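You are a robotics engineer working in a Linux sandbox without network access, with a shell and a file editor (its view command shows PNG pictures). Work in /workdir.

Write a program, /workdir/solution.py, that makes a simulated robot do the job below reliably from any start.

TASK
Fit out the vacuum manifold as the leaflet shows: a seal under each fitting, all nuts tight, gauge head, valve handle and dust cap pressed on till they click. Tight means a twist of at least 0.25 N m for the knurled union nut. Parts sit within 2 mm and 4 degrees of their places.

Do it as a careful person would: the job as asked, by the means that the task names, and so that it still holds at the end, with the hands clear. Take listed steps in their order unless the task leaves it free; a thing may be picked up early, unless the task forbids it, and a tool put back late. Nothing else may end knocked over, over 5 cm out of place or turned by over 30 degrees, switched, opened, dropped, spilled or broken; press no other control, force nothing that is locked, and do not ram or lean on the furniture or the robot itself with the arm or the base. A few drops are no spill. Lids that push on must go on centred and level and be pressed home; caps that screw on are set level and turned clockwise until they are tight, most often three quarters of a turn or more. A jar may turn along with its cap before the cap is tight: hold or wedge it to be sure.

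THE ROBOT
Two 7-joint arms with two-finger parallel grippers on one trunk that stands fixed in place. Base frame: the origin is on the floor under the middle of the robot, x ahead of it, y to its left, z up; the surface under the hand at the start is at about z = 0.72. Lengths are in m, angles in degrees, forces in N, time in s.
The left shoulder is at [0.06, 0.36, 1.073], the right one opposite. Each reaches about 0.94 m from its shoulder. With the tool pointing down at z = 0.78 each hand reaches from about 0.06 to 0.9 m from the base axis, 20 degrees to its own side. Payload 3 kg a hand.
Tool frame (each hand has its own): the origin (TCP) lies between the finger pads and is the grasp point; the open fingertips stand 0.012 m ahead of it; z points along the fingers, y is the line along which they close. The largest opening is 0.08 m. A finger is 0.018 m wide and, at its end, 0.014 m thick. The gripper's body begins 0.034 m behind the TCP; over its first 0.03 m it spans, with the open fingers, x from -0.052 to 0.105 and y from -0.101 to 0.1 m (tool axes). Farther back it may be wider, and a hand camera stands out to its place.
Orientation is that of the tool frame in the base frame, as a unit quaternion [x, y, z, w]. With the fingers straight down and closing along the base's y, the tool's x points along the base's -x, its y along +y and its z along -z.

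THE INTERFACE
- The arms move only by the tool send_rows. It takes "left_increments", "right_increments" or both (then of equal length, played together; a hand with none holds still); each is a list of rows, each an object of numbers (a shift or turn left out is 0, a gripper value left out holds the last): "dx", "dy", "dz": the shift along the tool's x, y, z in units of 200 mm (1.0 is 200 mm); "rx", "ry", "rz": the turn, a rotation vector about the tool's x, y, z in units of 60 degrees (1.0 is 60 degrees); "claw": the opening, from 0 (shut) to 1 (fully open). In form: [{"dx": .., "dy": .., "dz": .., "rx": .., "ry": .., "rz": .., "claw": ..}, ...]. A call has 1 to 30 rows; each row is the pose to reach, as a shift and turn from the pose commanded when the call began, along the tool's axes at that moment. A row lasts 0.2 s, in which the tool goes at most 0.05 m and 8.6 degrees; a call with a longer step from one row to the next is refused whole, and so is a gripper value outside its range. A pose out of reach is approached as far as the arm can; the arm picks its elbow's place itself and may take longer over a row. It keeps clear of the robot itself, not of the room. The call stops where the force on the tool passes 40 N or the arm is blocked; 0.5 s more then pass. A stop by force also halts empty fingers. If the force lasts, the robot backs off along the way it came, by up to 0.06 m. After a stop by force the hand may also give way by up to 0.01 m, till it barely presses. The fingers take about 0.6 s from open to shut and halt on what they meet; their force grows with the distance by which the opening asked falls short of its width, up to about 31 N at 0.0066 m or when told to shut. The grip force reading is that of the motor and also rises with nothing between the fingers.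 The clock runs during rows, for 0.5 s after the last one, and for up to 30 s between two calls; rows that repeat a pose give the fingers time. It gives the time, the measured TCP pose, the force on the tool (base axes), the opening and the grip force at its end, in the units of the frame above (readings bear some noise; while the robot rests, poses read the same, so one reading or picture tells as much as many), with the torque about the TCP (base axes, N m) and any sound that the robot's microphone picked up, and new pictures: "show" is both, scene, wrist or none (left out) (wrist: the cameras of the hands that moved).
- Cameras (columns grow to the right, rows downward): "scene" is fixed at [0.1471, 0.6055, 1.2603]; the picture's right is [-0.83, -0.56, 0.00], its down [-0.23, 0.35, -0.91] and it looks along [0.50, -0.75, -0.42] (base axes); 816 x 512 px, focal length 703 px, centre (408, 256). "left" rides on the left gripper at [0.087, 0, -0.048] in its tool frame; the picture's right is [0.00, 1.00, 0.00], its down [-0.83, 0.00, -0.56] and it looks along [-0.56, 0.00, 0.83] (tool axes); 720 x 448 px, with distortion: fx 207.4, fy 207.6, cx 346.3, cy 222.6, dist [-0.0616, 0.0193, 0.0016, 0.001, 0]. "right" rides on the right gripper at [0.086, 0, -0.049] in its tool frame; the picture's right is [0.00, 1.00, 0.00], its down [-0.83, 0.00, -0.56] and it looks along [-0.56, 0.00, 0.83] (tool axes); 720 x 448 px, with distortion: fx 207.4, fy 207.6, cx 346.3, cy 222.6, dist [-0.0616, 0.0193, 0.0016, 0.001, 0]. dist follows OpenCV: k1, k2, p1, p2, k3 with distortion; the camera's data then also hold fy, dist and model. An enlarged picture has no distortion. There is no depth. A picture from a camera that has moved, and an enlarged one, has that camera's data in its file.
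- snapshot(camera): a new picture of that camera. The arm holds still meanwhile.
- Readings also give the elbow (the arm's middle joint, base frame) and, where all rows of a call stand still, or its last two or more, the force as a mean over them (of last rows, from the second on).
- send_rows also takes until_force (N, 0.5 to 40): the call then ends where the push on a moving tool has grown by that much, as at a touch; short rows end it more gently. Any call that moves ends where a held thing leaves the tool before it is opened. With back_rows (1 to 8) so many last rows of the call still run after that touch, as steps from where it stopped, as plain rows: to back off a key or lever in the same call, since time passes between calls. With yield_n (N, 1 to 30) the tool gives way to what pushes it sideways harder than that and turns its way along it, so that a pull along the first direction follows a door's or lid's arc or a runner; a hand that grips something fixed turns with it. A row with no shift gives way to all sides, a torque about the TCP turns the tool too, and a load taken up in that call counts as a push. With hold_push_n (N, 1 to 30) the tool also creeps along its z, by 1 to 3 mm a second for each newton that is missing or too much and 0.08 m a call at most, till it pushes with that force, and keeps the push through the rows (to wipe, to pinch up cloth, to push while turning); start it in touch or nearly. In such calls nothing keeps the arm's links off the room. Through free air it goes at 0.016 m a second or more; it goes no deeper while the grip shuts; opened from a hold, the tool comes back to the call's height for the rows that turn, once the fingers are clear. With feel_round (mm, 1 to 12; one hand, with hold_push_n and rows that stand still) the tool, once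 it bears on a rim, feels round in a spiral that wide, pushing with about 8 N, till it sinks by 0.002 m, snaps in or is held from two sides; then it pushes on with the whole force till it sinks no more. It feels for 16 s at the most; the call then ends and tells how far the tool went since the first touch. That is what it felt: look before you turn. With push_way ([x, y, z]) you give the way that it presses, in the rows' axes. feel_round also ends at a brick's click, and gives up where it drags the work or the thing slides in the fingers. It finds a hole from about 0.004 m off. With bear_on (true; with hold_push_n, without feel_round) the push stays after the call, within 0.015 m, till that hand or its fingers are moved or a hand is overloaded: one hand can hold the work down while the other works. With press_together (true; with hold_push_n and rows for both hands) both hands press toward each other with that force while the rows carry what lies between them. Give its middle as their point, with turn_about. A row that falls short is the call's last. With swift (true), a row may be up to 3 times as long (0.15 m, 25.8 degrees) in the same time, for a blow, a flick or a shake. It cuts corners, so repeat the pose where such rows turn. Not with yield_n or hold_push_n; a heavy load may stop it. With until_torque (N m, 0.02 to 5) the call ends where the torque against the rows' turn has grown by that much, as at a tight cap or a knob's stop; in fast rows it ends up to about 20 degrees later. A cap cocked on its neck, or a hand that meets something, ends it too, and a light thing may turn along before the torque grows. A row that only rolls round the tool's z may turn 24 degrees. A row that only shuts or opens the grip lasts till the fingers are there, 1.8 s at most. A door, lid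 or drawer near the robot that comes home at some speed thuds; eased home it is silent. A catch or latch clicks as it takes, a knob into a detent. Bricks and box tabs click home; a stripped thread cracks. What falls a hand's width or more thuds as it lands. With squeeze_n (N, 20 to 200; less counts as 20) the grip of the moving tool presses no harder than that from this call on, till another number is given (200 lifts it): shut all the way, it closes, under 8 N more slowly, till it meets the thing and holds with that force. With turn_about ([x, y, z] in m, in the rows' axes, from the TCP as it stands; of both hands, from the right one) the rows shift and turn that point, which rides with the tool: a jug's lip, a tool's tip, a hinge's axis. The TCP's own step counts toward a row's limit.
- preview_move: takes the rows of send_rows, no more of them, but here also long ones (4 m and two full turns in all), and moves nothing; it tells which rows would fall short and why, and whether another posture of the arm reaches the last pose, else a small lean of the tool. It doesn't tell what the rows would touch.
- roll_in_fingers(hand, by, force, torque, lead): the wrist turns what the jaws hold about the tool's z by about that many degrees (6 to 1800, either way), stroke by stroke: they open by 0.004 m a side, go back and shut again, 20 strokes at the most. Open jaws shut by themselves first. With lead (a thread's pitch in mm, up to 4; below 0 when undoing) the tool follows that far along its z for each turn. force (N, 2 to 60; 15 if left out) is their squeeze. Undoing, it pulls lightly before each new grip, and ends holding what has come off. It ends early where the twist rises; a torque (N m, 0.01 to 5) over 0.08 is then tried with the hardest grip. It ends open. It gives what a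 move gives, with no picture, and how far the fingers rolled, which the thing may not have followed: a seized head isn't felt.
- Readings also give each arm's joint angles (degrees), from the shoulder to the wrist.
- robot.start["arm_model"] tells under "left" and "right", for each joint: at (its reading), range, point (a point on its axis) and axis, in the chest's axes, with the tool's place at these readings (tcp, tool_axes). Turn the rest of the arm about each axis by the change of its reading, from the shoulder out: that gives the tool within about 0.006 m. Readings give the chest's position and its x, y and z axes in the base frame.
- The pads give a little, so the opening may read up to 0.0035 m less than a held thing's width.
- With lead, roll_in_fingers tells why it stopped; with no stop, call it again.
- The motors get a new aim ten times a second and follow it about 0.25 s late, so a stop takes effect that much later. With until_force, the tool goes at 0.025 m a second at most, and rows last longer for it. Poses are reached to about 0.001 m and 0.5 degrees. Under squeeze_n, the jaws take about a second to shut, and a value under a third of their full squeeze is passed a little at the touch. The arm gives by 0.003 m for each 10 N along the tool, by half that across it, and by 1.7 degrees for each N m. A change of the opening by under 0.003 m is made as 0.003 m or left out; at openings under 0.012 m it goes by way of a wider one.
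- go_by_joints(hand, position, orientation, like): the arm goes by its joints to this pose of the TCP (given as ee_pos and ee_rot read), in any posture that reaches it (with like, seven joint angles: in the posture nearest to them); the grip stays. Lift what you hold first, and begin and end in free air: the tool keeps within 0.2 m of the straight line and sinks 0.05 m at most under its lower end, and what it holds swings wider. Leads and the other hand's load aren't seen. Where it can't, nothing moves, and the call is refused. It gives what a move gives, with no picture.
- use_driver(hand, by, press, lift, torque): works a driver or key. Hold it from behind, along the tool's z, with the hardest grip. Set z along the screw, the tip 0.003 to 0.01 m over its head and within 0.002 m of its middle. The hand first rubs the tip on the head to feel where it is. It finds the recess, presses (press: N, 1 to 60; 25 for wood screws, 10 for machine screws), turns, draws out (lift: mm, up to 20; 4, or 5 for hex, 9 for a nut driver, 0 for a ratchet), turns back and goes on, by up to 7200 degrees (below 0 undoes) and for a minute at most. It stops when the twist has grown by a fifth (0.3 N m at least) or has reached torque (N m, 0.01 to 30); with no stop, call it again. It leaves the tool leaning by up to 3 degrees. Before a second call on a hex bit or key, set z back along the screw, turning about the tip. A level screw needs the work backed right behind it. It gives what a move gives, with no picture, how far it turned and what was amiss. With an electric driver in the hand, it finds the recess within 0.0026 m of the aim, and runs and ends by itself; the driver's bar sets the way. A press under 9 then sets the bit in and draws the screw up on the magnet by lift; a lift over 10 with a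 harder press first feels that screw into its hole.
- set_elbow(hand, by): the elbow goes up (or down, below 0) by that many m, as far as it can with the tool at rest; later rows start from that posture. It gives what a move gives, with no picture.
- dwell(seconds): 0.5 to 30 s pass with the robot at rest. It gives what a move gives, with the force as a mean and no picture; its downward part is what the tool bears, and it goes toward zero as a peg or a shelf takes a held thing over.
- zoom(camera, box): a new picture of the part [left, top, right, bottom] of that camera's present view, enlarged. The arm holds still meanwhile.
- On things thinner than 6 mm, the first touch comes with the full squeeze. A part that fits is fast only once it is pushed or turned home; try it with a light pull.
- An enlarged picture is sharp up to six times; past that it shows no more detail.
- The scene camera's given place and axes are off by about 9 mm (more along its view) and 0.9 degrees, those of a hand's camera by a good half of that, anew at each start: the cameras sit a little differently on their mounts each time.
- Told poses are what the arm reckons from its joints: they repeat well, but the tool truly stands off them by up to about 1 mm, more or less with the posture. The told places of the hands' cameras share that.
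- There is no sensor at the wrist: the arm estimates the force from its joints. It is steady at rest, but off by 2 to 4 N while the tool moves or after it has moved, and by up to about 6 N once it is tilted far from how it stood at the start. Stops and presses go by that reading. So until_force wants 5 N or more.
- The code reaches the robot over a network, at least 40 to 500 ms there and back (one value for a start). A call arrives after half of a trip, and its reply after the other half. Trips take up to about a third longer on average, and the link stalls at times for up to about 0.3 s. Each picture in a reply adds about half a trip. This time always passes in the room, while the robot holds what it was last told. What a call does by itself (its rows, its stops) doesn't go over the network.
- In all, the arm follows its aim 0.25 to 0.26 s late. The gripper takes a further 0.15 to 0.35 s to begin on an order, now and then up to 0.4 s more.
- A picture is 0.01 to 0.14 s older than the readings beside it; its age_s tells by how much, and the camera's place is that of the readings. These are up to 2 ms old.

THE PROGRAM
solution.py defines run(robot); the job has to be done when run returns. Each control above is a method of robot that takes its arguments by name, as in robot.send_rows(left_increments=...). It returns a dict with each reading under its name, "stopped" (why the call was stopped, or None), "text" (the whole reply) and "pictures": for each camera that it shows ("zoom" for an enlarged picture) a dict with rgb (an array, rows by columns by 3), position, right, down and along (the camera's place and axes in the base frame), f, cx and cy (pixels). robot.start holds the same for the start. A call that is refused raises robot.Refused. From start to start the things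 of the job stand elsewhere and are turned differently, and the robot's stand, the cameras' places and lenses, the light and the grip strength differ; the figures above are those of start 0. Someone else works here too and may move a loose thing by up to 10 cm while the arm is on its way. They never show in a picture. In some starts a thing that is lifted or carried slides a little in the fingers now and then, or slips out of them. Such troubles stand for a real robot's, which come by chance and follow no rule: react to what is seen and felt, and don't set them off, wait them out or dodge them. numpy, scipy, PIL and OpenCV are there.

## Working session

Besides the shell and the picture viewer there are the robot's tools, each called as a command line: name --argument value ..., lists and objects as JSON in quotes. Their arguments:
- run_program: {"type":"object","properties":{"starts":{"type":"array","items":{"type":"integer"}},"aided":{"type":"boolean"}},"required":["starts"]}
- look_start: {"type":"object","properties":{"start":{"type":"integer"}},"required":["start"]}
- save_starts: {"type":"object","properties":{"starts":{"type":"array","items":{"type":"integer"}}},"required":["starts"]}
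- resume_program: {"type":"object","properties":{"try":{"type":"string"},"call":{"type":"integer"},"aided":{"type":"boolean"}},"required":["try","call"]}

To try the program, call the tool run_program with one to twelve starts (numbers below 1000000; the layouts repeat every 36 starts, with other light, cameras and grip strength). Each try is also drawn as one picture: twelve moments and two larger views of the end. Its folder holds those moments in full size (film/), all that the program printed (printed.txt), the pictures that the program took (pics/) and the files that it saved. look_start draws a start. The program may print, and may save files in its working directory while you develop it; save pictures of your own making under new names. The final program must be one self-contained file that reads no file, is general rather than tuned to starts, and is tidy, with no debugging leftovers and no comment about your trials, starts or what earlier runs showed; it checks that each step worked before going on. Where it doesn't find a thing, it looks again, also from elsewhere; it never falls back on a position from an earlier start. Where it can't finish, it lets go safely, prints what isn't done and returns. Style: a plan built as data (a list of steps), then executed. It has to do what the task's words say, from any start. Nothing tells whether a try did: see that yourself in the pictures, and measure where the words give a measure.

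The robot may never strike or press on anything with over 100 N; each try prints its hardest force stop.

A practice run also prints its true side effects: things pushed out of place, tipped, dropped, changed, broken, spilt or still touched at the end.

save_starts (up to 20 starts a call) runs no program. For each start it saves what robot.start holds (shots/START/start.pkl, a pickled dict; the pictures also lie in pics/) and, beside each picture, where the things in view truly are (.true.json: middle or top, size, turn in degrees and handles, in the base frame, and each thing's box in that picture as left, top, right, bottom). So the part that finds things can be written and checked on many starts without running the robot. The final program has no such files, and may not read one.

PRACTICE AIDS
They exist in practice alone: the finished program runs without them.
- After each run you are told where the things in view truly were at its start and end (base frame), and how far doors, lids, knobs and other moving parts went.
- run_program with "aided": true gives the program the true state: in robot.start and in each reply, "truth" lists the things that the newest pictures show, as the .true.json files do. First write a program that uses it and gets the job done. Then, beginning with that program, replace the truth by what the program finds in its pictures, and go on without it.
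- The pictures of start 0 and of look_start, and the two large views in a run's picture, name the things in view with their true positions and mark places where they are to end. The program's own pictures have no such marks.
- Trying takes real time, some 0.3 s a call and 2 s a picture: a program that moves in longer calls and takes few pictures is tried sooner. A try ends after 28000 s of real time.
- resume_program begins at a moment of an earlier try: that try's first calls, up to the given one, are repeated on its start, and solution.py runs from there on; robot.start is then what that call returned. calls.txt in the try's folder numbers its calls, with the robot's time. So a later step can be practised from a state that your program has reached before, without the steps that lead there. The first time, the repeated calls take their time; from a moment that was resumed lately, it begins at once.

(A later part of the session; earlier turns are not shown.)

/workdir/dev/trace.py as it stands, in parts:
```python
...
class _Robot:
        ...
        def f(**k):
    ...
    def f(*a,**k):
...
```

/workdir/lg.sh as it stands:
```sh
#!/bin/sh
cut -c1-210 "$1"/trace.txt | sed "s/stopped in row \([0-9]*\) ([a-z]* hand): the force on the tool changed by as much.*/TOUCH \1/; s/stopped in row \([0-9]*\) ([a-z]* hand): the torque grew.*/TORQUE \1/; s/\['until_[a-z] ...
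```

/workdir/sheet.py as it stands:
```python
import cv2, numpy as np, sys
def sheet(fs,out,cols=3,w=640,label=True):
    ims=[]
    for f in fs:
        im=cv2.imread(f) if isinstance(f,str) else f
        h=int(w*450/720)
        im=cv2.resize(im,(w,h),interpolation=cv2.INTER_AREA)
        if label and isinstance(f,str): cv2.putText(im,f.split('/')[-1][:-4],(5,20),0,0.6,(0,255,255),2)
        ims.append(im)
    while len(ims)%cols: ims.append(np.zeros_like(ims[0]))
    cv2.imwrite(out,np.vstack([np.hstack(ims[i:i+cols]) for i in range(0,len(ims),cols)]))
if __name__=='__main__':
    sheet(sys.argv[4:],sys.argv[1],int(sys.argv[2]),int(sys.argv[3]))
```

```bash
cd /workdir; sed -n 270,500p src/g_job.py; cat dev/trace.py
```

```text
                arm.aim(give.pose.raised(engaged + 2.5 * MM))
                arm.feel(give.pose.raised(0 if give.short else -4 * MM), 9, 2.5 * MM)
            if arm.point[2] < give.pose.point[2] + min(0.8 * engaged, 5 * MM):
                return give
            arm.follow([give.pose.raised(hover)])
        raise Trouble(f"the {arm.load.kind.name} does not go on")

    def mount(self, give, port):
        """Set the held part on a port."""
        arm, stack, pile = give.arm, self.bench.stacks[port], self.bench.pile(port)
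        part, seat = arm.load, self.bench.seat(arm.load.kind, port)
        if apart(arm.point, seat.base) > 0.15:
            self.bring(arm, give.pose.shifted(0.08 * self.bench.front + (pile.shape.height + 12 * MM) * UP))
        arm.clicked = False
        give = self.lower(arm, give, self.room_on(port, [seat]), stack, pile, part.kind.seat * MM)
        arm.release(give.opening)
        part.fast, part.turned = arm.clicked, 0.0
        part.fit = self.bench.seat(part.kind, port, part.fast)
        stack.append(part)
        arm.follow([give.pose.raised(25 * MM)])
        self.confirm(arm, port)

    def move(self, part, port=None):
        """Carry a part to a port, or to a better place from which to do so. Tells whether a hand got at it."""
        if not part.fit or not self.glance(part):
            return False
        endings = [self.aside(part)]
        if port is not None:
            seat = self.bench.seat(part.kind, port)
            room = self.room_on(port, [seat], [part])
            endings.append(lambda arm, held: room.seating(arm, part.kind, held, seat))
        take, give = self.plan_carry(part, endings) or (None, None)
        if take:
            self.pick(part, take)
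            if give.rest:
                self.set_down(give)
            else:
                self.mount(give, port)
        return bool(take)

    def draw_out(self, seal):
        """Slide a seal that no hand gets at to a better place, with the sensor tube set on it. Tells whether there was a way."""
        tube = next((part for part in self.bench.loose() if part.kind is SENSOR), None)
        if not tube or not (tube.detours or self.move(tube)):
            return False
        relief, rise = self.bench.relief([seal, tube]), (SENSOR.seat - SEAL.seat) * MM
        room, seat = Room(relief, whim=self.whim), Fit(SENSOR.shape, seal.fit.base + rise * UP, UP)
        for track in tracks(self.arms, self.bench.relief([seal]), seal)[:8]:
            way = self.plan_carry(tube, [lambda arm, held: room.seating(arm, SENSOR, held, seat, 0, track=track)])
            if way:
                take, give = way
                arm = take.arm
                self.pick(tube, take)
                self.lower(arm, give, room, [seal], seal.fit, rise)
                start = arm.pose.raised(MM)
                arm.aim(start)
                arm.feel(start.shifted(track[-1]), 12)
                seal.fit = Fit(SEAL.shape, seal.fit.base + (arm.point - start.point) * [1, 1, 0], UP)
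                arm.follow([arm.pose.raised(20 * MM)])
                self.put_away(arm)
                return True
        return False

    def put_away(self, arm):
        """Put what a hand holds down on a free spot."""
        spot = self.free_spot(arm.point)
        give = Room(self.bench.relief()).setting_down(arm, arm.load.kind, arm.held, spot, True)
        self.set_down(give or Choice(0, arm, Pose(spot + 25 * MM * UP), FULL_OPENING))
        if not give:
            self.suspect = spot

    # The steps

    def clear_way(self):
        """Bring forward the parts that would be shut off by what is on the manifold when their turn comes."""
        for part in self.bench.loose():
            if part.fit and (part.fit.base - self.bench.ports[0]) @ self.bench.front < 0.12:
                layers = 1 + max(kinds.index(part.kind) for kinds in PILES if part.kind in kinds)
                full = [self.bench.seat(kind, port) for port, kinds in enumerate(PILES) for kind in kinds[:layers]]
                now, later = (self.cost_of_taking(part, self.room_at(part, 0.02, more)) for more in ([], full))
                if later > now + DETOUR_COST:
                    self.move(part)

    def set_on(self, kind, port):
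        if self.suspect is not None or not any(part.kind is kind for part in self.bench.loose()):
            self.search()
        parts = sorted((part for part in self.bench.loose() if part.kind is kind), key=lambda part: -part.fit.base @ self.bench.along)
        if not parts:
            raise Trouble(f"no {kind.name} is to be seen")
        part = next((part for part in parts if self.move(part, port)), None)
        if part is None and parts[0].fit:
            self.make_room(parts[0])

    def make_room(self, part):
        """Take away a neighbour that keeps the hands from a part; or else draw the part out, if it is a seal."""
        near = [other for other in self.bench.loose() if other is not part and apart(other.fit.base, part.fit.base) < 0.2]
        near.sort(key=lambda other: apart(other.fit.base, part.fit.base) + 0.1 * other.detours)

        def free_without(count):
            return self.cost_of_taking(part, Room(self.bench.relief([part, *near[:count]], 0.02), [part.fit])) < np.inf

        if near and free_without(len(near)):
            count = next(count for count in range(1, len(near) + 1) if free_without(count))
            if any(map(self.move, near[count - 1::-1])):
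                return
        if not (part.kind is SEAL and (self.draw_out(part) or any(map(self.move, near)))):
            self.bench.mistaken.append(part.fit)
            place, part.fit = part.fit.base, None
            raise Lost(f"no hand gets at the {part.kind.name}", place)

    def tighten(self, kind, port):
        """Turn a nut clockwise, stroke by stroke, till it takes the twist that makes it tight."""
        nut, seat = self.bench.fitted(kind, port), self.bench.seat(kind, port, True)
        room = Room(self.bench.relief(self.bench.stacks[port]), whim=self.whim)
        ways = sweeps(self.arms, room, seat, PORT_TOP + self.bench.pile(port).shape.height)
        arm, run = next(((arm, run) for arm, run in ways if arm.reaches(run[0], run[len(run) // 2], run[-1])), (None, None))
        if not arm:
            raise Trouble(f"no hand can turn the nut on port {LABELS[port]}")
        wrench = Wrench(arm, run, (kind.width + 10) * MM)
        self.bring(arm, run[0].raised(12 * MM), wrench.opening)
        arm.aim(run[0].raised(12 * MM), MM)
        arm.feel(run[0], 12)
        if arm.point[2] > run[0].point[2] + 3 * MM:
            raise Trouble(f"something is in the way of the nut on port {LABELS[port]}")
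        limit, proofs = nut.turned + 2 * RUN_DOWN, 0
        while not nut.fast and nut.turned < limit:
            firm, turned = wrench.stroke()
            nut.turned += max(turned, 30)
            proofs = proofs + 1 if (firm or nut.turned > 1.4 * RUN_DOWN) and wrench.strain() > TIGHT else 0
            nut.fast = proofs >= (1 if nut.turned > RUN_DOWN else 3)
        nut.fit = seat
        arm.follow([arm.pose.raised(20 * MM)])
        self.confirm(arm, port)
        if not nut.fast:
            raise Trouble(f"the nut on port {LABELS[port]} does not get tight")

    def press(self, kind, port):
        """Press a top down with the shut fingertips till it clicks."""
        part = self.bench.fitted(kind, port)
        room, choices = self.room_on(port, []), []
        for arm, lean in itertools.product(self.arms, LEANS[:8]):
            axis = UP @ Pose(UP, 0, lean).axes
            held = Fit(kind.shape, np.array([9 * np.sign(lean), 0, 12]) * MM - (kind.shape.height + 3 * MM) * axis, axis)
            choices.append(room.pose_for(arm, held, part.fit.centre, lean, 0.0))
        push = cheapest(choices)
        if not push:
            raise Trouble(f"no hand can press the {kind.name}")
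        arm = push.arm
        self.bring(arm, push.pose.raised(10 * MM), 0.0)
        arm.aim(push.pose, MM)
        arm.clicked = False
        arm.feel(push.pose.raised(-0.036), 37 if self.whim else 33, 1.3 * MM)
        if arm.clicked:
            part.fit, part.fast = self.bench.seat(kind, port, True), True
        arm.follow([push.pose.raised(20 * MM)], 0.05)
        if not part.fast:
            self.confirm(arm, port)
            raise Trouble(f"the {kind.name} did not click")

    def recover(self):
        """Empty the hands."""
        for arm in self.arms:
            arm.take_stand()
            if arm.load:
                self.put_away(arm)

    def retire(self):
        for arm in self.arms:
            self.park(arm)


# ---------------------------------------------------------------- the plan

PILES = ((SEAL, SENSOR, NUT, HEAD), (SEAL, VALVE, NUT, HANDLE), (SEAL, BARB, NUT, CAP), (SEAL, STUB, NUT))


@dataclass(eq=False)
class Step:
    text: str
    action: callable
    kind: Kind = None
    port: int = None
    tried: bool = False

    def done(self, job):
        if self.kind is None:
            return self.tried
        part = job.bench and job.bench.fitted(self.kind, self.port)
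        return bool(part) and (part.fast or self.action is Job.set_on)

    def do(self, job):
        self.action(job, *(() if self.kind is None else (self.kind, self.port)))
        self.tried = True


def plan():
    """The leaflet's steps: the seals, the fittings, the nuts, the tops."""
    steps = [Step("find the manifold and the parts", Job.survey), Step("clear the way", Job.clear_way)]
    for layer, finish in enumerate((None, None, ("tighten", Job.tighten), ("press home", Job.press))):
        for port, pile in enumerate(PILES):
            if layer < len(pile):
                what = f"the {pile[layer].name} on port {LABELS[port]}"
                steps.append(Step(f"set {what}", Job.set_on, pile[layer], port))
                if finish:
                    steps.append(Step(f"{finish[0]} {what}", finish[1], pile[layer], port))
    return steps


def run(robot):
    job, steps, tries, failures = Job(robot), plan(), Counter(), Counter()

    def attempt(text, *actions):
        try:
            for action in actions:
                action(job)
        except (Trouble, robot.Refused) as trouble:
            failures[text] += 1
            job.suspect = getattr(trouble, "near", job.suspect)
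            print(f"Trying to {text}: {trouble}.")

    while (step := next((step for step in steps if not step.done(job)), None)) and tries[step] < 12:
        job.whim = 0.2 * max(0, failures[step.text] - 1)
        tries[step] += 1
        attempt(step.text, Job.recover, step.do)
    for _ in range(2):
        attempt("take the hands clear", Job.recover, Job.retire)
    undone = [step.text for step in steps if not step.done(job)]
    print("Not done: " + "; ".join(undone) + "." if undone else "The manifold is fitted out.")


# ======== DEV TRACE
import time as _time, traceback as _tb
np.set_printoptions(precision=1, suppress=True, linewidth=200)
_SHORT={'centring seal':SEAL,'sensor tube':SENSOR,'brass vent valve':VALVE,'copper hose barb':BARB,'blue blanking stub':STUB,'knurled union nut':NUT,'green gauge head':HEAD,'black valve handle':HANDLE,'red dust cap':CAP}
_S=dict(t=0,truth=[],fits=[],pic=0,call=0)
_print=print; _F=open('trace.txt','w')
def _log(*a): _print('%6.1f'%_S['t'],*a,file=_F,flush=True)
def print(*a): _log(*a); _print('%.0f'%_S['t'],*[str(x).replace('Trying to ','').replace('the ','').replace(' on port','') for x in a])
class _Robot:
    def __init__(s,r): s.r=r; s.start=r.start; s.Refused=r.Refused
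    def __getattr__(s,n):
        def f(**k):
            r=getattr(s.r,n)(**k); _S['call']+=1
            if 'time' in r and r['time']: _S['t']=r['time']
            if n=='zoom':
                _S['pic']+=1; t=r.get('truth') or []
                _S['truth']=t.get('things',t) if isinstance(t,dict) else t
            if n=='preview_move' and 'every row is in reach' not in r['text']: _log('  preview:',r['text'][:260].replace('\n',' '))
            _S['r']=r
            return r
        return f
def _true(kind,c):
    o=[o for o in _S['truth'] if _SHORT.get(o['name']) is kind]
    if not o: return ''
    o=min(o,key=lambda o:np.linalg.norm(np.array(o['centre'])-c))
    return 'err %s tilt %s'%((c-o['centre'])/MM,o['tilt'])
_locate=locate
def locate(*a,**k):
    f=_locate(*a,**k); _S['fits'].append(f); _S['fits']=_S['fits'][-20:]; return f
def _wrap(cls,name,after=None,before=None):
    g=getattr(cls,name)
    def f(*a,**k):
        if before: before(*a,**k)
        r=None
        try:
            r=g(*a,**k); return r
        finally:
            if after:
                try: after(r,*a,**k)
                except Exception: _tb.print_exc()
    setattr(cls,name,f)
def _send(r,arm,poses,opening=None,**o):
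    if not poses: return
    R=_S['r']; e=(arm.point-poses[-1].point)/MM
    if R.get('stopped') or R.get('heard') or 'until_torque' in o or (len(poses)==1 and (opening is not None or 0<arm.opening<0.047 and not arm.load and arm.opening>0.042 and arm.point[2]>0.8)) or np.linalg.norm(e)>3:
        _log('    send',arm.side[0],'n%d'%len(poses),'z %.1f'%(arm.point[2]/MM),'yaw %.0f'%arm.pose.yaw,'e',e,'f',arm.force,'tz %.2f'%arm.torque[2],'w %.1f'%(arm.opening/MM),list(o),(R.get('stopped') or '')[:75],'HEARD '+str(R['heard']) if R.get('heard') else '')
_wrap(Arm,'send',_send)
def _d(c): return '%s y%.0f l%.0f c%.1f'%(c.arm.side[0],c.pose.yaw,c.pose.lean,c.cost)
_wrap(Job,'plan_carry',lambda r,j,p,e:_log(' carry',p.kind.name,p.fit.base/MM,'ax',p.fit.axis,(_d(r[0])+' > '+('ASIDE ' if r[1].rest else '')+_d(r[1])+' held %s'%(r[0].held.centre/MM)) if r else 'NONE','call',_S['call']))
_wrap(Job,'inspect',lambda r,j,a,p:_log('  inspect #%d'%_S['pic'],['%.2f'%f.score for f in _S['fits'][-2:]],p.fit and (p.fit.base/MM,round(angle_between(p.fit.axis,UP))),_true(p.kind,_S['fits'][-2].centre)))
def _ml(r,j,a):
    f=r or _S['fits'][-1]; _log('  load #%d %.2f sh %.2f'%(_S['pic'],f.score,f.share),'moved',(a.held.centre-_S['h0'].centre)/MM,'turn %.1f'%(upright_lean(a.held)-upright_lean(_S['h0'])),_true(a.load.kind,f.centre))
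_wrap(Job,'measure_load',_ml,lambda j,a:_S.update(h0=a.held))
_wrap(Job,'line_up',lambda r,j,a,g,ro,pile,*x:_log('  pile #%d %.2f sh %.2f'%(_S['pic'],_S['fits'][-1].score,_S['fits'][-1].share),(_S['fits'][-1].base-pile.base)/MM,r and 'seat z %.1f'%(r.pose.point[2]/MM)))
def _cf(r,j,a,port):
    f=_S['fits'][-1]; _log('  confirm #%d %.2f sh %.2f'%(_S['pic'],f.score,f.share),(f.centre-_S['c0'].fit0.centre)/MM,'tilt %.1f'%angle_between(f.axis,UP),_true(_S['c0'].kind,f.centre))
def _cf0(j,a,port): p=j.bench.stacks[port][-1]; p.fit0=p.fit; _S['c0']=p
_wrap(Job,'confirm',_cf,_cf0)
_wrap(Job,'survey',lambda r,j:_log(' survey',j.bench and (j.bench.ports[[0,3]]/MM).ravel(),[a.camera.mount*[1e3,1e3,1e3,10,10,10] for a in j.arms],'missing',j.bench and [p.kind.name for p in j.bench.missing()],'cpu %.0f'%_time.process_time()))
_wrap(Job,'search',lambda r,j:_log(' searched; missing',[p.kind.name for p in j.bench.missing()],'pic',_S['pic']))
import pickle as _pk
_wrap(Job,'survey',lambda r,j:_pk.dump(dict(P=j.bench.ports,fixed=j.bench.fixed,strange=j.bench.strange,parts=[(p.kind.name,p.fit.base,p.fit.axis,p.fit.score) for p in j.bench.loose()]),open('bench.pkl','wb')))
def _rc0(j,v): _S['before']=[(p,p.fit) for p in j.bench.loose()]; _S['fits']=[]
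_wrap(Job,'recheck',lambda r,j,v:_log('  recheck #%d'%_S['pic'],['%.2f/%.1f'%(f.score,f.share) for f in _S['fits'] if f.score<0.4],[(p.kind.name,f.base/MM,_true(p.kind,f.centre)) for p,f in _S['before'] if not p.fit]),_rc0)
def _id0(j,v): _S['miss']=j.bench.missing()
_wrap(Job,'recognise',lambda r,j,v:len(_S['miss'])<15 and _log('  recognised',[(p.kind.name,p.fit.base/MM,p.fit.axis,'%.2f'%p.fit.score,_true(p.kind,p.fit.centre)) for p in _S['miss'] if p.fit]),_id0)
_wrap(Wrench,'strain',lambda r,w:_log('  strain %.2f'%r))
_wrap(Job,'tighten',lambda r,j,k,port:_log('  turned',j.bench.fitted(k,port) and j.bench.fitted(k,port).turned))
_wrap(Step,'do',None,lambda s,j:_log('STEP',s.text,'call',_S['call']))
_run=run
def run(robot):
    _run(_Robot(robot)); _log('END cpu %.0f'%_time.process_time())
```

```bash
cd /workdir; ls runs | grep 019; ./lg.sh runs/019_start8 | grep -v preview: | head -70; cat t14.py; cat vis.py
```

```text
019_start12
019_start13
019_start15
019_start16
019_start18
019_start19
019_start20
019_start21
019_start22
019_start25
019_start31
019_start8
 0.0 STEP find the manifold and the parts call 0
 65.3 survey [825.7 -32.1 796. 824.6 -266.1 796. ] [([-1.4, 2.4, 6.9, 1.8, 1.1, 0.8]), ([-1.6, -3.7, -10.2, -3.6, 1.9, 2.7])] missing cpu 25
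 65.3 STEP clear the way call 37
 65.3 STEP set the seal on port GAUGE call 37
 100.0 recheck #18 []
 100.0 carry seal [828.7 236.1 720. ] ax [0. 0. 1.] l y-90 l-10 c1.2 > ASIDE l y0 l-10 c1.9 held [-3. 0. 9.] call 41
 105.8 inspect #19 ['0.70', '0.71'] None err [-0.3 1.6 0. ] tilt 0
 105.8 Trying to set the seal on port GAUGE: the seal is not where it was.
 105.8 STEP set the seal on port GAUGE call 43
 110.5 recheck #20 []
 110.5 recognised [('seal', ([828.5, 236.2, 720. ]), ([0., 0., 1.]), '0.62', 'err [0.5 2.2 0. ] tilt 0')]
 110.5 searched; missing pic 20
 113.3 recheck #21 []
 113.3 carry seal [828.5 236.2 720. ] ax [0. 0. 1.] l y-90 l-10 c1.2 > ASIDE l y0 l-10 c1.9 held [-3. 0. 9.] call 49
 118.9 inspect #22 ['0.71', '0.72'] None err [-0.4 2. 0. ] tilt 0
 118.9 Trying to set the seal on port GAUGE: the seal is not where it was.
 118.9 STEP set the seal on port GAUGE call 51
 123.6 recheck #23 []
 123.6 recognised [('seal', ([1037.5, 553.9, 720. ]), ([0., 0., 1.]), '0.36', 'err [209.5 319.9 0. ] tilt 0')]
 123.6 searched; missing pic 23
 127.4 recheck #24 ['0.15/1.0'] [('seal', ([1037.5, 553.9, 720. ]), 'err [209.5 319.9 0. ] tilt 0')]
 127.4 recognised [('seal', ([1181.8, 571.7, 720. ]), ([0., 0., 1.]), '0.48', 'err [353.8 337.7 0. ] tilt 0')]
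 127.4 searched; missing pic 24
 127.4 carry seal [1181.8 571.7 720. ] ax [0. 0. 1.] NONE call 56
 139.8 recheck #25 []
 139.8 carry seal [896.9 -109.1 720. ] ax [0. 0. 1.] NONE call 59
 144.1 recheck #26 []
 144.1 carry seal [736.1 -216.5 720. ] ax [0. 0. 1.] r y20 l0 c0.1 > ASIDE r y0 l0 c1.5 held [0. 0. 9.] call 62
 148.7 inspect #27 ['0.61', '0.67'] (([735.3, -216.8, 720. ]), 0) err [0.3 1.2 0. ] tilt 0
 151.7 send r n1 z 735.4 yaw 20 e [0. -0. 0.4] f [-1.6 -1.9 0.7] tz 0.04 w 27.6 
 159.5 send r n16 z 735.6 yaw 0 e [-0.3 -0.5 6.6] f [1. -0.3 0.3] tz 0.08 w 27.6 TOUCH 15
 160.8 send r n1 z 735.6 yaw 0 e [0. 0. 0.] f [1.1 -0.4 -0.1] tz 0.09 w 39.6 
 161.5 STEP set the seal on port GAUGE call 72
 171.0 recheck #28 ['0.35/1.0'] 
 171.0 carry seal [1181.8 571.7 720. ] ax [0. 0. 1.] NONE call 76
 182.5 recheck #29 []
 182.5 carry seal [896.9 -109.1 720. ] ax [0. 0. 1.] NONE call 79
 187.7 recheck #30 []
 187.7 carry seal [585. -175. 720.] ax [0. 0. 1.] r y0 l10 c0.5 > r y20 l10 c1.1 held [3. 0. 9.] call 82
 192.8 inspect #31 ['0.54', '0.63'] (([584. , -174.1, 720. ]), 0) err [-0. 0.9 0. ] tilt 0
 197.2 send r n1 z 735.4 yaw 0 e [0.2 0.5 0. ] f [0.2 -1.5 -1.2] tz 0.03 w 27.6 
 203.6 load #32 0.47 sh 0.89 moved [-0.4 1.4 0.7] turn 0.1 err [0.2 1.3 -0.6] tilt 1
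 203.6 pile #33 0.54 sh 0.91 [-0.8 0.1 0. ] seat z 808.0
 209.8 send r n5 z 809.7 yaw 20 e [0.5 0.3 5.7] f [0.2 -0.2 -0.8] tz 0.06 w 27.6 TOUCH 5
 210.9 send r n1 z 809.6 yaw 20 e [0. -0.1 -0.1] f [-0.2 -0.1 -1.5] tz 0.02 w 39.6 
 211.8 confirm #34 0.64 sh 0.97 [-0.3 0.6 -0.2] tilt 0.3 err [0.4 1.5 -0.2] tilt 0
 211.8 STEP set the seal on port VENT call 103
 222.0 recheck #35 ['0.36/1.0'] 
 222.0 carry seal [1181.8 571.7 720. ] ax [0. 0. 1.] NONE call 106
 233.7 recheck #36 []
 233.7 carry seal [896.9 -109.1 720. ] ax [0. 0. 1.] NONE call 109
 239.1 recheck #37 []
 239.1 carry seal [600.3 -290.7 720. ] ax [0. 0. 1.] r y0 l5 c0.2 > r y10 l5 c0.3 held [0. 0. 9.] call 112
 242.8 inspect #38 ['0.51', '0.66'] (([600.2, -291.3, 719.4]), 0) err [-0.5 0.7 0. ] tilt 0
 246.5 send r n1 z 734.2 yaw 0 e [0.3 -0. -0.1] f [0.3 -0.4 0.2] tz -0.03 w 27.9 
 253.0 load #39 0.42 sh 0.88 moved [-0.8 0.5 0.5] turn 0.6 err [1.6 0.8 -0.9] tilt 2
 253.0 pile #40 0.56 sh 0.89 [-0.1 -0.2 0. ] seat z 807.2
 259.0 send r n5 z 809.2 yaw 10 e [0.7 0. 6. ] f [-1.5 -1.5 -0.4] tz -0.02 w 27.6 TOUCH 5
 260.2 send r n1 z 809.1 yaw 10 e [0. 0. -0.1] f [-1.3 -1.4 -0.9] tz -0.02 w 39.6 
 261.0 confirm #41 0.68 sh 0.99 [0.2 0.3 0.1] tilt 0.3 err [0.5 1.1 0.1] tilt 0
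 261.0 STEP set the seal on port PUMP call 132
 267.4 send r n24 z 1048.6 yaw 0 e [-2.1 2.5 -1.4] f [-0.2 -0.1 -1.8] tz -0.04 w 39.6 
 271.7 recheck #42 ['0.31/1.0'] 
 271.7 carry seal [1181.8 571.7 720. ] ax [0. 0. 1.] NONE call 136
 283.3 recheck #43 []
 283.3 carry seal [896.9 -109.1 720. ] ax [0. 0. 1.] NONE call 139
 287.9 recheck #44 []
 287.9 carry sensor tube [678. -179.3 720. ] ax [0. 0. 1.] r y0 l0 c0.0 > ASIDE r y0 l0 c1.5 held [0. 0. 3.] call 142
 295.3 inspect #45 ['0.62', '0.68'] (([677.7, -179.3, 720. ]), 0) err [0.7 0.7 0. ] tilt 0
 299.2 send r n1 z 749.9 yaw 0 e [0.7 -0.3 -0.1] f [1.6 -2.1 0.1] tz -0.06 w 18.3 
from vis import *
import sys
def load(path,mount):
    j=json.load(open(path+'.json')); j['rgb']=cv2.imread(path+'.png')[...,::-1].copy()
    return View(j,Camera(np.array(mount)/[1e3,1e3,1e3,10,10,10],np.zeros(3)))
if __name__=='__main__':
    v=load('runs/018_start0/pics/082_zoom',[3,8.2,6.9,6.3,4.2,-0.8])
    st=pickle.load(open('shots/0/start.pkl','rb'))
    class R: start=st
    a=Arm(R,'left')
    axes=v.told_axes@a.eye_axes.T; point=v.told_eye-axes@a.eye
    a.point,a.axes,a.opening=point,axes,0.0277; v.screens=[a.screen()]
    print(point, axes)
    g=Fit(SEAL.shape,point+axes@(np.array([6,0,9])*MM)-6*MM*UP,UP)
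    x,y,z=axes.T
    f=locate(v,g,[4*MM*x,0.7*MM*y,4*MM*z],[2.5*y]); print(f.score,f.share,(f.centre-g.centre)@axes/MM,angle_between(f.axis,UP))
    f2=locate(v,g,[4*MM*x,3*MM*y,4*MM*z],[2.5*y,4*x]); print(f2.score,f2.share,(f2.centre-g.centre)@axes/MM,angle_between(f2.axis,UP))
    tile([draw(v,[g]),draw(v,[f]),draw(v,[f2])],2,'v/a.png')
import glob,pickle,json,time
for _f in sorted(glob.glob('/workdir/src/*.py')): exec(compile(open(_f).read(),_f,'exec'))
np.set_printoptions(precision=4, suppress=True, linewidth=170)
K=dict(seal=SEAL,sensor=SENSOR,valve=VALVE,barb=BARB,stub=STUB,nut=NUT,head=HEAD,handle=HANDLE,cap=CAP)
def draw(view,fits,k=1,crop=None,gamma=0.8,screens=()):
    im=(255*(view.rgb[...,::-1]/255.)**gamma).astype(np.uint8)
    im=cv2.resize(im,None,fx=k,fy=k,interpolation=cv2.INTER_CUBIC)
    allp=[]
    for f in fits:
        p,px,n,_=view.trace(f,max(0.7*MM,3*view.pixel(f.base)),screens)
        if not len(p): continue
        g,w=view.match(px,n,1.2); allp.append(px)
        for q,ww in zip(px,w):
            cv2.circle(im,tuple(np.round(((q+0.5)*k-0.5)*8).astype(int)),8 if k>1 else 5,(0,255,0) if ww>0.2 else (255,0,255),-1,cv2.LINE_AA,3)
    if crop:
        c=((np.vstack(allp).min(0)+np.vstack(allp).max(0))/2*k)
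        im=cv2.getRectSubPix(im,crop,tuple(float(x) for x in c))
    return im
def tile(ims,cols,out):
    ims=list(ims)
    while len(ims)%cols: ims.append(np.zeros_like(ims[0]))
    cv2.imwrite(out,np.vstack([np.hstack(ims[i:i+cols]) for i in range(0,len(ims),cols)]))
def surveys():
    return {int(f.split('start')[1].split('/')[0]):f for f in sorted(glob.glob('/workdir/runs/00[68]_start*/survey.pkl'),key=lambda f:int(f.split('start')[1].split('/')[0]))}
```

```bash
cd /workdir; python3 sheet.py v/a.png 2 700 runs/019_start8/pics/019_zoom.png runs/019_start8/pics/023_zoom.png runs/019_start8/pics/018_zoom.png runs/019_start8/pics/009_zoom.png; ls runs/019_start8; ls runs/019_start8/pics | head -5
```

```text
bench.pkl
calls.txt
film
film.png
pics
printed.txt
solution.py
trace.txt
000_left.json
000_left.png
000_right.json
000_right.png
000_scene.json[ WARN:0@0.011] global loadsave.cpp:275 findDecoder imread_('runs/019_start8/pics/019_zoom.png'): can't open/read file: check file path/integrity
Traceback (most recent call last):
  File "/workdir/sheet.py", line 13, in <module>
    sheet(sys.argv[4:],sys.argv[1],int(sys.argv[2]),int(sys.argv[3]))
    ~~~~~^^^^^^^^^^^^^^^^^^^^^^^^^^^^^^^^^^^^^^^^^^^^^^^^^^^^^^^^^^^^
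  File "/workdir/sheet.py", line 7, in sheet
    im=cv2.resize(im,(w,h),interpolation=cv2.INTER_AREA)
cv2.error: OpenCV(4.12.0) /io/opencv/modules/imgproc/src/resize.cpp:4208: error: (-215:Assertion failed) !ssize.empty() in function 'resize'
```

View /workdir/v/a.png

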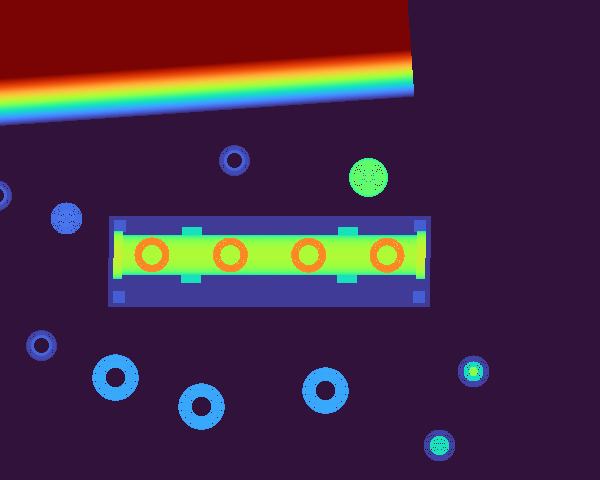

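```bash
cd /workdir; ls runs/019_start8/pics | grep png | head -40 | tr '\n' ' '; ls runs/019_start8/pics | wc -l; ls runs/019_start19/pics | wc -l; ls runs/019_start21/pics | wc -l; df -h . | tail -1
```

```text
000_left.png 000_right.png 000_scene.png 004_zoom.png 006_zoom.png 009_zoom.png 011_zoom.png 014_zoom.png 016_zoom.png 020_zoom.png 023_zoom.png 025_zoom.png 028_zoom.png 030_zoom.png 033_zoom.png 035_zoom.png 039_zoom.png 042_zoom.png 044_zoom.png 047_zoom.png 051_zoom.png 055_zoom.png 059_zoom.png 061_zoom.png 065_zoom.png 068_zoom.png 071_zoom.png 075_zoom.png 078_zoom.png 081_zoom.png 096_zoom.png 100_zoom.png 102_zoom.png 106_zoom.png 116_zoom.png 117_zoom.png 126_zoom.png 130_zoom.png 134_zoom.png 136_zoom.png 162
450
148
/dev/vda        252G  3.3G   78G   5% /
```

```bash
cd /workdir; cat > pic.py <<'E'
import glob,sys
def pic(run,n):
    return sorted(glob.glob(f'/workdir/runs/{run}/pics/*_zoom.png'),key=lambda f:int(f.split('/')[-1].split('_')[0]))[n-1]
if __name__=='__main__':
    from sheet import sheet
    sheet([pic(sys.argv[1],int(n)) for n in sys.argv[4:]],'/workdir/v/a.png',int(sys.argv[2]),int(sys.argv[3]))
E
grep -n "__main__" sheet.py; python3 pic.py 019_start8 2 700 19 23 18 9
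```

```text
12:if __name__=='__main__':
```

View /workdir/v/a.png

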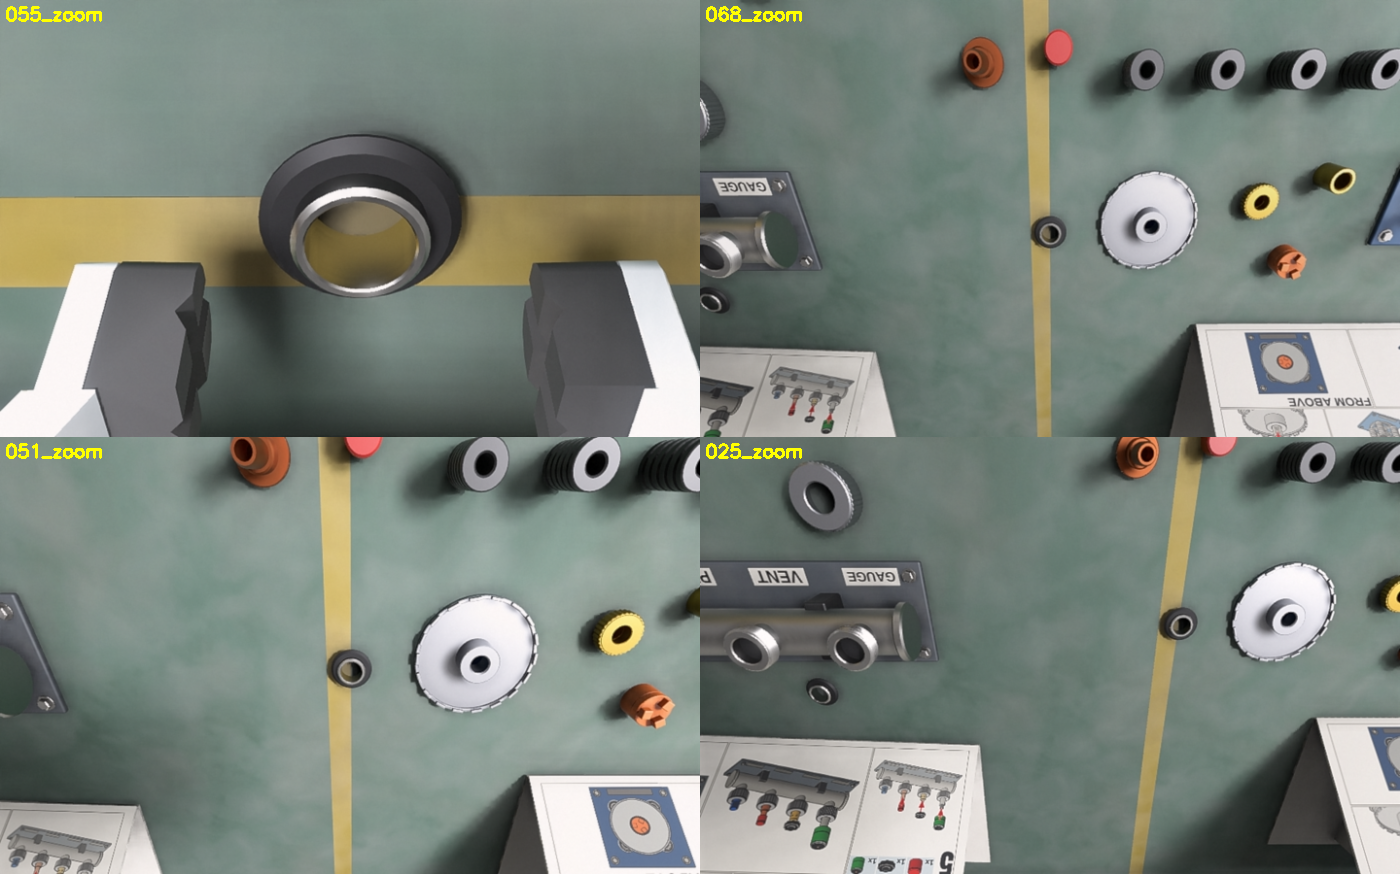

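```bash
cd /workdir; ./lg.sh runs/019_start19 | grep -v preview: | sed -n '/STEP set the vent valve/,$p' | head -40; grep survey runs/019_start19/trace.txt
```

```text
 267.4 STEP set the vent valve on port VENT call 166
 277.5 recheck #47 []
 277.5 carry vent valve [629.8 -610. 720. ] ax [0. 0. 1.] r y80 l0 c1.6 > r y0 l-0 c0.0 held [0. 0. 2.] call 171
 286.6 inspect #48 ['0.59', '0.64'] (([629.8, -608.8, 720. ]), 0) err [-1.2 -1.8 0. ] tilt 0
 292.3 send r n1 z 745.9 yaw 80 e [-0.3 -0.1 -0.1] f [-0.3 2.1 0.7] tz -0.06 w 18.6 
 294.4 send r n3 z 815.5 yaw 80 e [0.4 0.4 -0.5] f [-0.4 0.1 1.4] tz -0.09 w 0.0 stopped in row 3 (right hand): the held thing left the tool; the commanded 
 294.4 Trying to set the vent valve on port VENT: the vent valve slipped out of the right hand.
 294.4 STEP set the vent valve on port VENT call 179
 297.8 recheck #49 ['0.31/1.0'] 
 297.8 recognised [('vent valve', ([561.4, -676.6, 720. ]), ([0., 0., 1.]), '0.33', 'err [-1.6 -8.6 13. ] tilt 104')]
 297.8 searched; missing pic 49
 300.6 recheck #50 ['0.25/1.0'] 
 300.6 carry vent valve [561.4 -676.6 720. ] ax [0. 0. 1.] r y40 l0 c0.5 > r y0 l-0 c0.0 held [-3. 0. 12.] call 184
 305.3 inspect #51 ['0.14', '0.16'] None err [7.4 1. 13. ] tilt 104
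 305.3 Trying to set the vent valve on port VENT: the vent valve is not where it was.
 305.3 STEP set the vent valve on port VENT call 186
 309.3 recheck #52 []
 309.3 recognised 
 321.5 recheck #53 []
 321.5 recognised 
 360.8 recheck #62 ['0.34/1.0', '0.35/1.0', '0.26/1.0', '0.31/1.0'] 
 360.8 recognised [('vent valve', ([576.8, -686.6, 734.8]), ([-0.7, 0.7, 0.3]), '0.31', 'err [-2.3 -2. 10.3] tilt 104')]
 360.8 searched; missing pic 62
 398.8 recheck #63 ['0.21/1.0'] [('vent valve', ([576.8, -686.6, 734.8]), 'err [-2.3 -2. 10.3] tilt 104')]
 398.8 recognised [('vent valve', ([554. , -670.2, 734.8]), ([0.8, 0.6, 0.3]), '0.31', 'err [9.2 12. 10.3] tilt 104')]
 398.8 searched; missing pic 63
 398.8 carry vent valve [554. -670.2 734.8] ax [0.8 0.6 0.3] r y38 l-20 c2.4 > ASIDE r y-10 l-20 c5.3 held [-3.8 -0. 8.4] call 214
 407.6 inspect #64 ['0.17', '0.17'] None err [10.9 3.6 10.3] tilt 104
 407.6 Trying to set the vent valve on port VENT: the vent valve is not where it was.
 407.6 STEP set the vent valve on port VENT call 216
 411.8 recheck #65 []
 411.8 recognised 
 422.9 recheck #66 []
 422.9 recognised 
 461.2 recheck #75 ['0.36/1.0', '0.39/1.0', '0.31/1.0', '0.39/1.0', '0.33/1.0'] 
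 461.2 recognised [('vent valve', ([576.3, -687.1, 734.8]), ([-0.7, 0.7, 0.3]), '0.31', 'err [-2.6 -2.3 10.3] tilt 104')]
 461.2 searched; missing pic 75
 499.3 recheck #76 ['0.24/1.0'] 
 499.3 carry vent valve [576.3 -687.1 734.8] ax [-0.7 0.7 0.3] NONE call 243
 499.3 Trying to set the vent valve on port VENT: no hand gets at the vent valve.
  67.2  survey [ 726.   -84.6  796.   724.6 -318.6  796. ] [array([ 0.4, -0.8, -1. ,  5.4, -3.2, -2.6]), array([ 5.6,  1.1,  3.3,  5.7, -5.9, -1.6])] missing [] cpu 28
```

```bash
cd /workdir; python3 pic.py 019_start19 2 700 49 51 64 50
```

```text
(no output)
```

View /workdir/v/a.png

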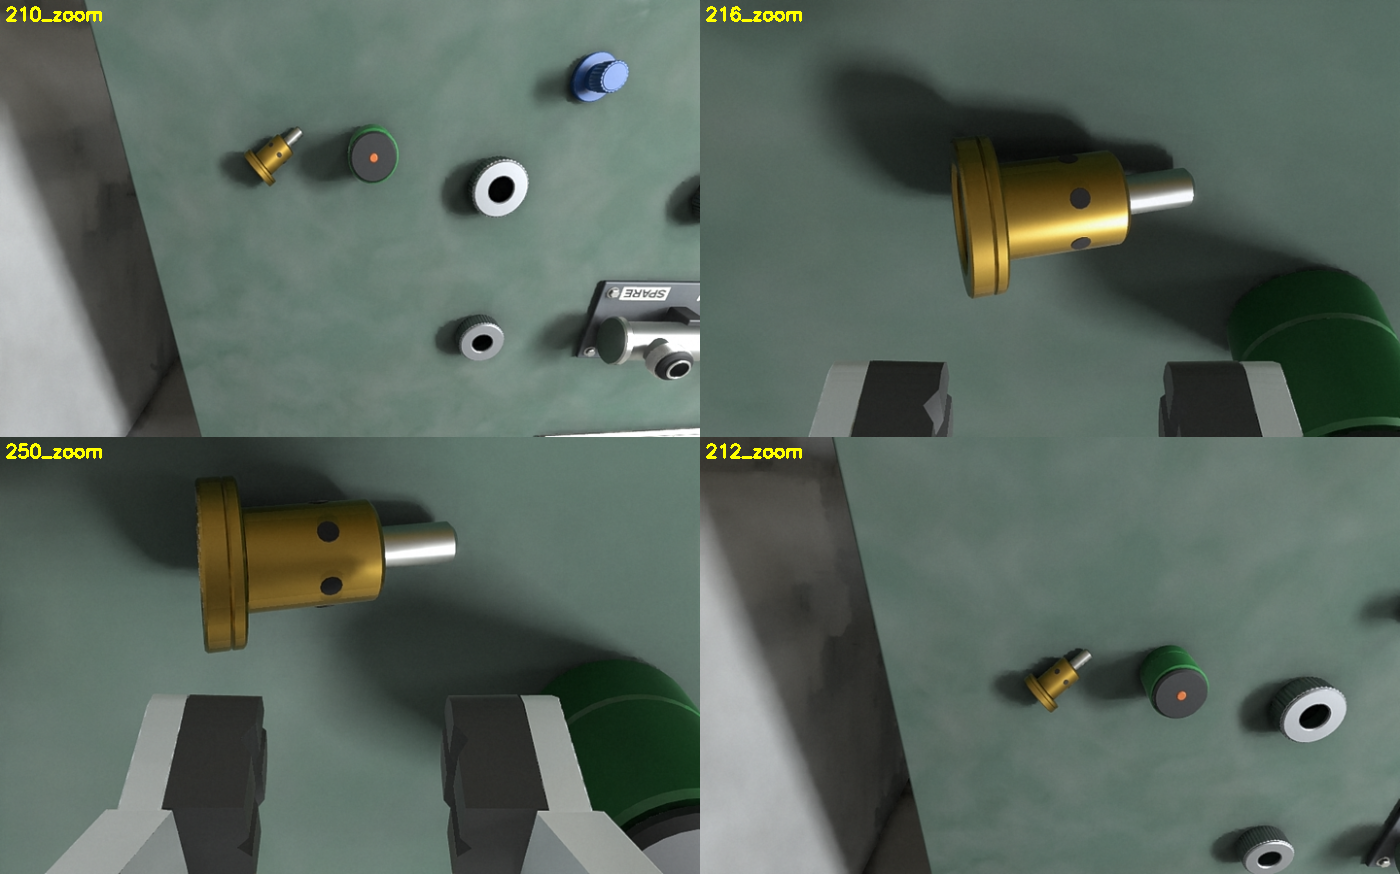

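```bash
cd /workdir; ./lg.sh runs/019_start21 | grep -v preview: | sed -n '/carry sensor/,$p' | head -64; echo ....; ./lg.sh runs/019_start21 | grep -v preview: | grep -n -B1 -A1 "force on the tool\|blocked" | tail -30
```

```text
 224.5 carry sensor tube [525.4 -158. 720. ] ax [0. 0. 1.] r y0 l0 c0.0 > ASIDE r y0 l0 c1.5 held [0. 0. 3.] call 119
 233.1 inspect #38 ['0.64', '0.67'] (([525.4, -158. , 720. ]), 0) err [-0.6 -0. 0. ] tilt 0
 237.0 send r n1 z 749.8 yaw 0 e [0. 0.1 -0.2] f [-0.3 -0.4 0. ] tz -0.17 w 18.3 
 244.2 send r n16 z 749.7 yaw 0 e [-0.2 0.3 5.7] f [1.5 1. -0.8] tz -0.16 w 18.3 TOUCH 16
 245.5 send r n1 z 749.7 yaw 0 e [0. 0. 0.] f [1.7 1.1 -1.4] tz -0.16 w 29.3 
 273.9 carry sensor tube [515. -140. 720.] ax [0. 0. 1.] l y-40 l36 c1.5 > l y-50 l36 c1.8 held [3.5 0. 13.9] call 132
 279.6 inspect #39 ['0.56', '0.61'] (([515.3, -139.6, 720. ]), 0) err [-0.7 0.4 0. ] tilt 0
 283.3 send l n1 z 760.4 yaw -40 e [-0.1 -0.5 0.1] f [-0.9 -0.4 0.1] tz 0.17 w 17.9 
 291.4 load #40 0.67 sh 0.88 moved [-0.2 -0.7 -0.1] turn 0.6 err [-0.8 -0.7 0.2] tilt 0
 291.4 pile #41 0.55 sh 1.00 [0.6 -0.3 0. ] seat z 768.2
 294.9 send l n5 z 768.2 yaw -50 e [0.5 -0.6 4. ] f [-1.2 1.4 8.1] tz -0.09 w 17.9 
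 295.7 send l n1 z 768.2 yaw -50 e [0.7 -0.5 3. ] f [-1.1 0.7 11.9] tz -0.17 w 17.9 
 296.4 send l n1 z 768.2 yaw -50 e [0.6 -0.4 3. ] f [-1. -0.5 15.4] tz -0.18 w 17.9 
 300.3 send l n13 z 756.9 yaw -50 e [-1.6 1.6 -8.3] f [1.2 0.6 3.6] tz -0.05 w 17.9 
 301.2 send l n1 z 775.0 yaw -50 e [-1.8 1.4 -10.2] f [-0.9 1.5 -0.8] tz -0.14 w 17.9 
 310.8 send l n1 z 757.1 yaw 0 e [-0.4 0.3 0.9] f [1.4 2.1 2.3] tz -0.13 w 28.9 
 311.5 STEP set the seal on port SPARE call 154
 315.8 recheck #42 ['0.01/1.0'] [('seal', ([840.8, 148. , 720. ]), 'err [-25.2 33. 0. ] tilt 0')]
 315.8 recognised [('seal', ([865.2, 114.3, 720. ]), ([0., 0., 1.]), '0.62', 'err [-0.8 -0.7 0. ] tilt 0')]
 315.8 searched; missing pic 42
 315.8 carry seal [865.2 114.3 720. ] ax [0. 0. 1.] l y-50 l28 c1.8 > ASIDE l y-10 l28 c2.7 held [6. 0. 9.] call 158
 320.8 inspect #43 ['0.54', '0.59'] (([865.9, 113.6, 720. ]), 0) err [-0.1 -1.4 0. ] tilt 0
 324.4 send l n1 z 736.8 yaw -50 e [0.5 -0. 0. ] f [0.6 1.4 -1.5] tz -0.15 w 28.9 
 334.8 send l n16 z 737.0 yaw -10 e [0.7 -0.8 6.2] f [-0.9 2.5 0.2] tz -0.12 w 28.9 TOUCH 16
 336.0 send l n1 z 737.0 yaw -10 e [0. 0. 0.] f [-0.9 2. 0.5] tz -0.19 w 39.8 
 336.8 STEP set the seal on port SPARE call 169
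 347.8 recheck #44 ['0.13/1.0'] [('sensor tube', ([530., 135., 720.]), 'err [19. 3. 15.] tilt 101')]
 347.8 recognised [('sensor tube', ([543.5, 287.3, 774. ]), ([0., 0., -1.]), '0.37', 'err [32.5 155.3 15. ] tilt 101')]
 347.8 searched; missing pic 44
 347.8 carry seal [495. 45. 720.] ax [0. 0. 1.] r y10 l0 c0.0 > r y0 l-0 c0.0 held [0. 0. 9.] call 174
 355.7 inspect #45 ['0.60', '0.66'] (([493.2, 43.3, 720. ]), 0) err [-1.8 -0.7 0. ] tilt 0
 359.5 send r n1 z 735.1 yaw 10 e [0.1 -0.3 0.1] f [1.2 -0.6 -1.7] tz -0.15 w 27.7 
 366.5 load #46 0.57 sh 0.87 moved [-0.5 -0.4 -0.4] turn 1.2 err [-1.7 -0.1 0.6] tilt 0
 366.5 pile #47 0.59 sh 0.74 [-0. 0.3 0. ] seat z 806.7
 372.2 send r n5 z 808.0 yaw 0 e [-0.3 -0.2 5.3] f [1.1 1.5 -2.2] tz -0.15 w 27.7 TOUCH 5
 373.5 send r n1 z 807.9 yaw 0 e [-0.1 0. -0.1] f [0.6 1.9 -2.3] tz -0.15 w 39.8 
 374.4 confirm #48 0.71 sh 1.00 [0.4 0.3 -0. ] tilt 0.2 err [-0.4 0.2 -0. ] tilt 0
 374.4 STEP set the sensor tube on port GAUGE call 194
 382.2 recheck #49 ['0.17/1.0'] [('sensor tube', ([543.5, 287.3, 774. ]), 'err [32.5 155.3 15. ] tilt 101')]
 382.2 recognised [('sensor tube', ([546.1, 301.9, 774. ]), ([0., 0., -1.]), '0.40', 'err [35.1 169.9 15. ] tilt 101')]
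 382.2 searched; missing pic 49
 382.2 carry sensor tube [546.1 301.9 774. ] ax [0. 0. -1.] NONE call 198
 382.2 Trying to set the sensor tube on port GAUGE: no hand gets at the sensor tube.
 382.2 STEP set the sensor tube on port GAUGE call 198
 411.1 recheck #50 []
 411.1 recognised [('sensor tube', ([548.4, 462.8, 774. ]), ([0., 0., -1.]), '0.35', 'err [37.4 330.8 15. ] tilt 101')]
 411.1 searched; missing pic 50
 419.7 recheck #51 ['0.28/1.0'] 
 419.7 carry sensor tube [548.4 462.8 774. ] ax [0. 0. -1.] NONE call 202
 419.7 Trying to set the sensor tube on port GAUGE: no hand gets at the sensor tube.
 419.7 STEP set the sensor tube on port GAUGE call 202
 434.4 recheck #52 []
 434.4 recognised [('sensor tube', ([552.1, 298.8, 720. ]), ([0., 0., 1.]), '0.34', 'err [41.1 166.8 15. ] tilt 101')]
 434.4 searched; missing pic 52
 437.5 recheck #53 ['0.20/1.0'] [('sensor tube', ([552.1, 298.8, 720. ]), 'err [41.1 166.8 15. ] tilt 101')]
 437.5 recognised [('sensor tube', ([546.8, 355. , 774. ]), ([0., 0., -1.]), '0.39', 'err [35.8 223. 15. ] tilt 101')]
 437.5 searched; missing pic 53
 437.5 carry sensor tube [546.8 355. 774. ] ax [0. 0. -1.] NONE call 206
 437.5 Trying to set the sensor tube on port GAUGE: no hand gets at the sensor tube.
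 437.5 STEP set the sensor tube on port GAUGE call 206
 463.2 recheck #54 []
 463.2 recognised [('sensor tube', ([645.7, 620.5, 720. ]), ([0., 0., 1.]), '0.42', 'err [134.7 488.5 15. ] tilt 101')]
 463.2 searched; missing pic 54
 467.0 recheck #55 ['0.10/1.0'] [('sensor tube', ([645.7, 620.5, 720. ]), 'err [134.7 488.5 15. ] tilt 101')]
....
163- 572.9 carry sensor tube [636.8 598.5 720. ] ax [0. 0. 1.] l y-80 l0 c0.1 > l y0 l-0 c0.1 held [0. 0. 12.] call 313
164: 577.5 send l n13 z 878.0 yaw -57 e [-1.4 5.3 80. ] f [-0.9 2. 6. ] tz -0.10 w 28.9 stopped in row 9 (left hand): the force on the tool passed its limit at 46 
165- 577.5 Trying to set the sensor tube on port GAUGE: the left arm was stopped on its way.
--
168- 580.2 carry sensor tube [636.8 598.5 720. ] ax [0. 0. 1.] l y-90 l0 c0.3 > l y-70 l-0 c0.2 held [-3. 0. 3.] call 317
169: 583.8 send l n14 z 877.7 yaw -47 e [-11.1 -1.2 79.7] f [-1.7 0.1 3.7] tz -0.05 w 29.3 stopped in row 8 (left hand): the force on the tool passed its limit at 40 
170- 583.8 Trying to set the sensor tube on port GAUGE: the left arm was stopped on its way.
--
173- 586.1 carry sensor tube [636.8 598.5 720. ] ax [0. 0. 1.] l y-90 l0 c0.2 > l y-20 l-0 c0.1 held [-3. 0. 3.] call 321
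174: 589.0 send l n14 z 877.9 yaw -47 e [-10.7 -0.1 79.9] f [1.2 1.2 3.1] tz 0.00 w 29.3 stopped in row 8 (left hand): the force on the tool passed its limit at 40 
175- 589.0 Trying to set the sensor tube on port GAUGE: the left arm was stopped on its way.
176: 590.0 send l n14 z 883.0 yaw -45 e [255.2 117.3 -167. ] f [2.4 3.4 -0.8] tz -0.08 w 35.9 stopped in row 2 (left hand): the force on the tool passed its limit at 41 
177- 590.0 Trying to take the hands clear: the left arm was stopped on its way.
178: 591.1 send l n13 z 883.4 yaw -43 e [254. 116.2 -166.6] f [1.4 2.3 0.3] tz -0.17 w 40.6 stopped in row 2 (left hand): the force on the tool passed its limit at 40 
179- 591.1 Trying to take the hands clear: the left arm was stopped on its way.
```

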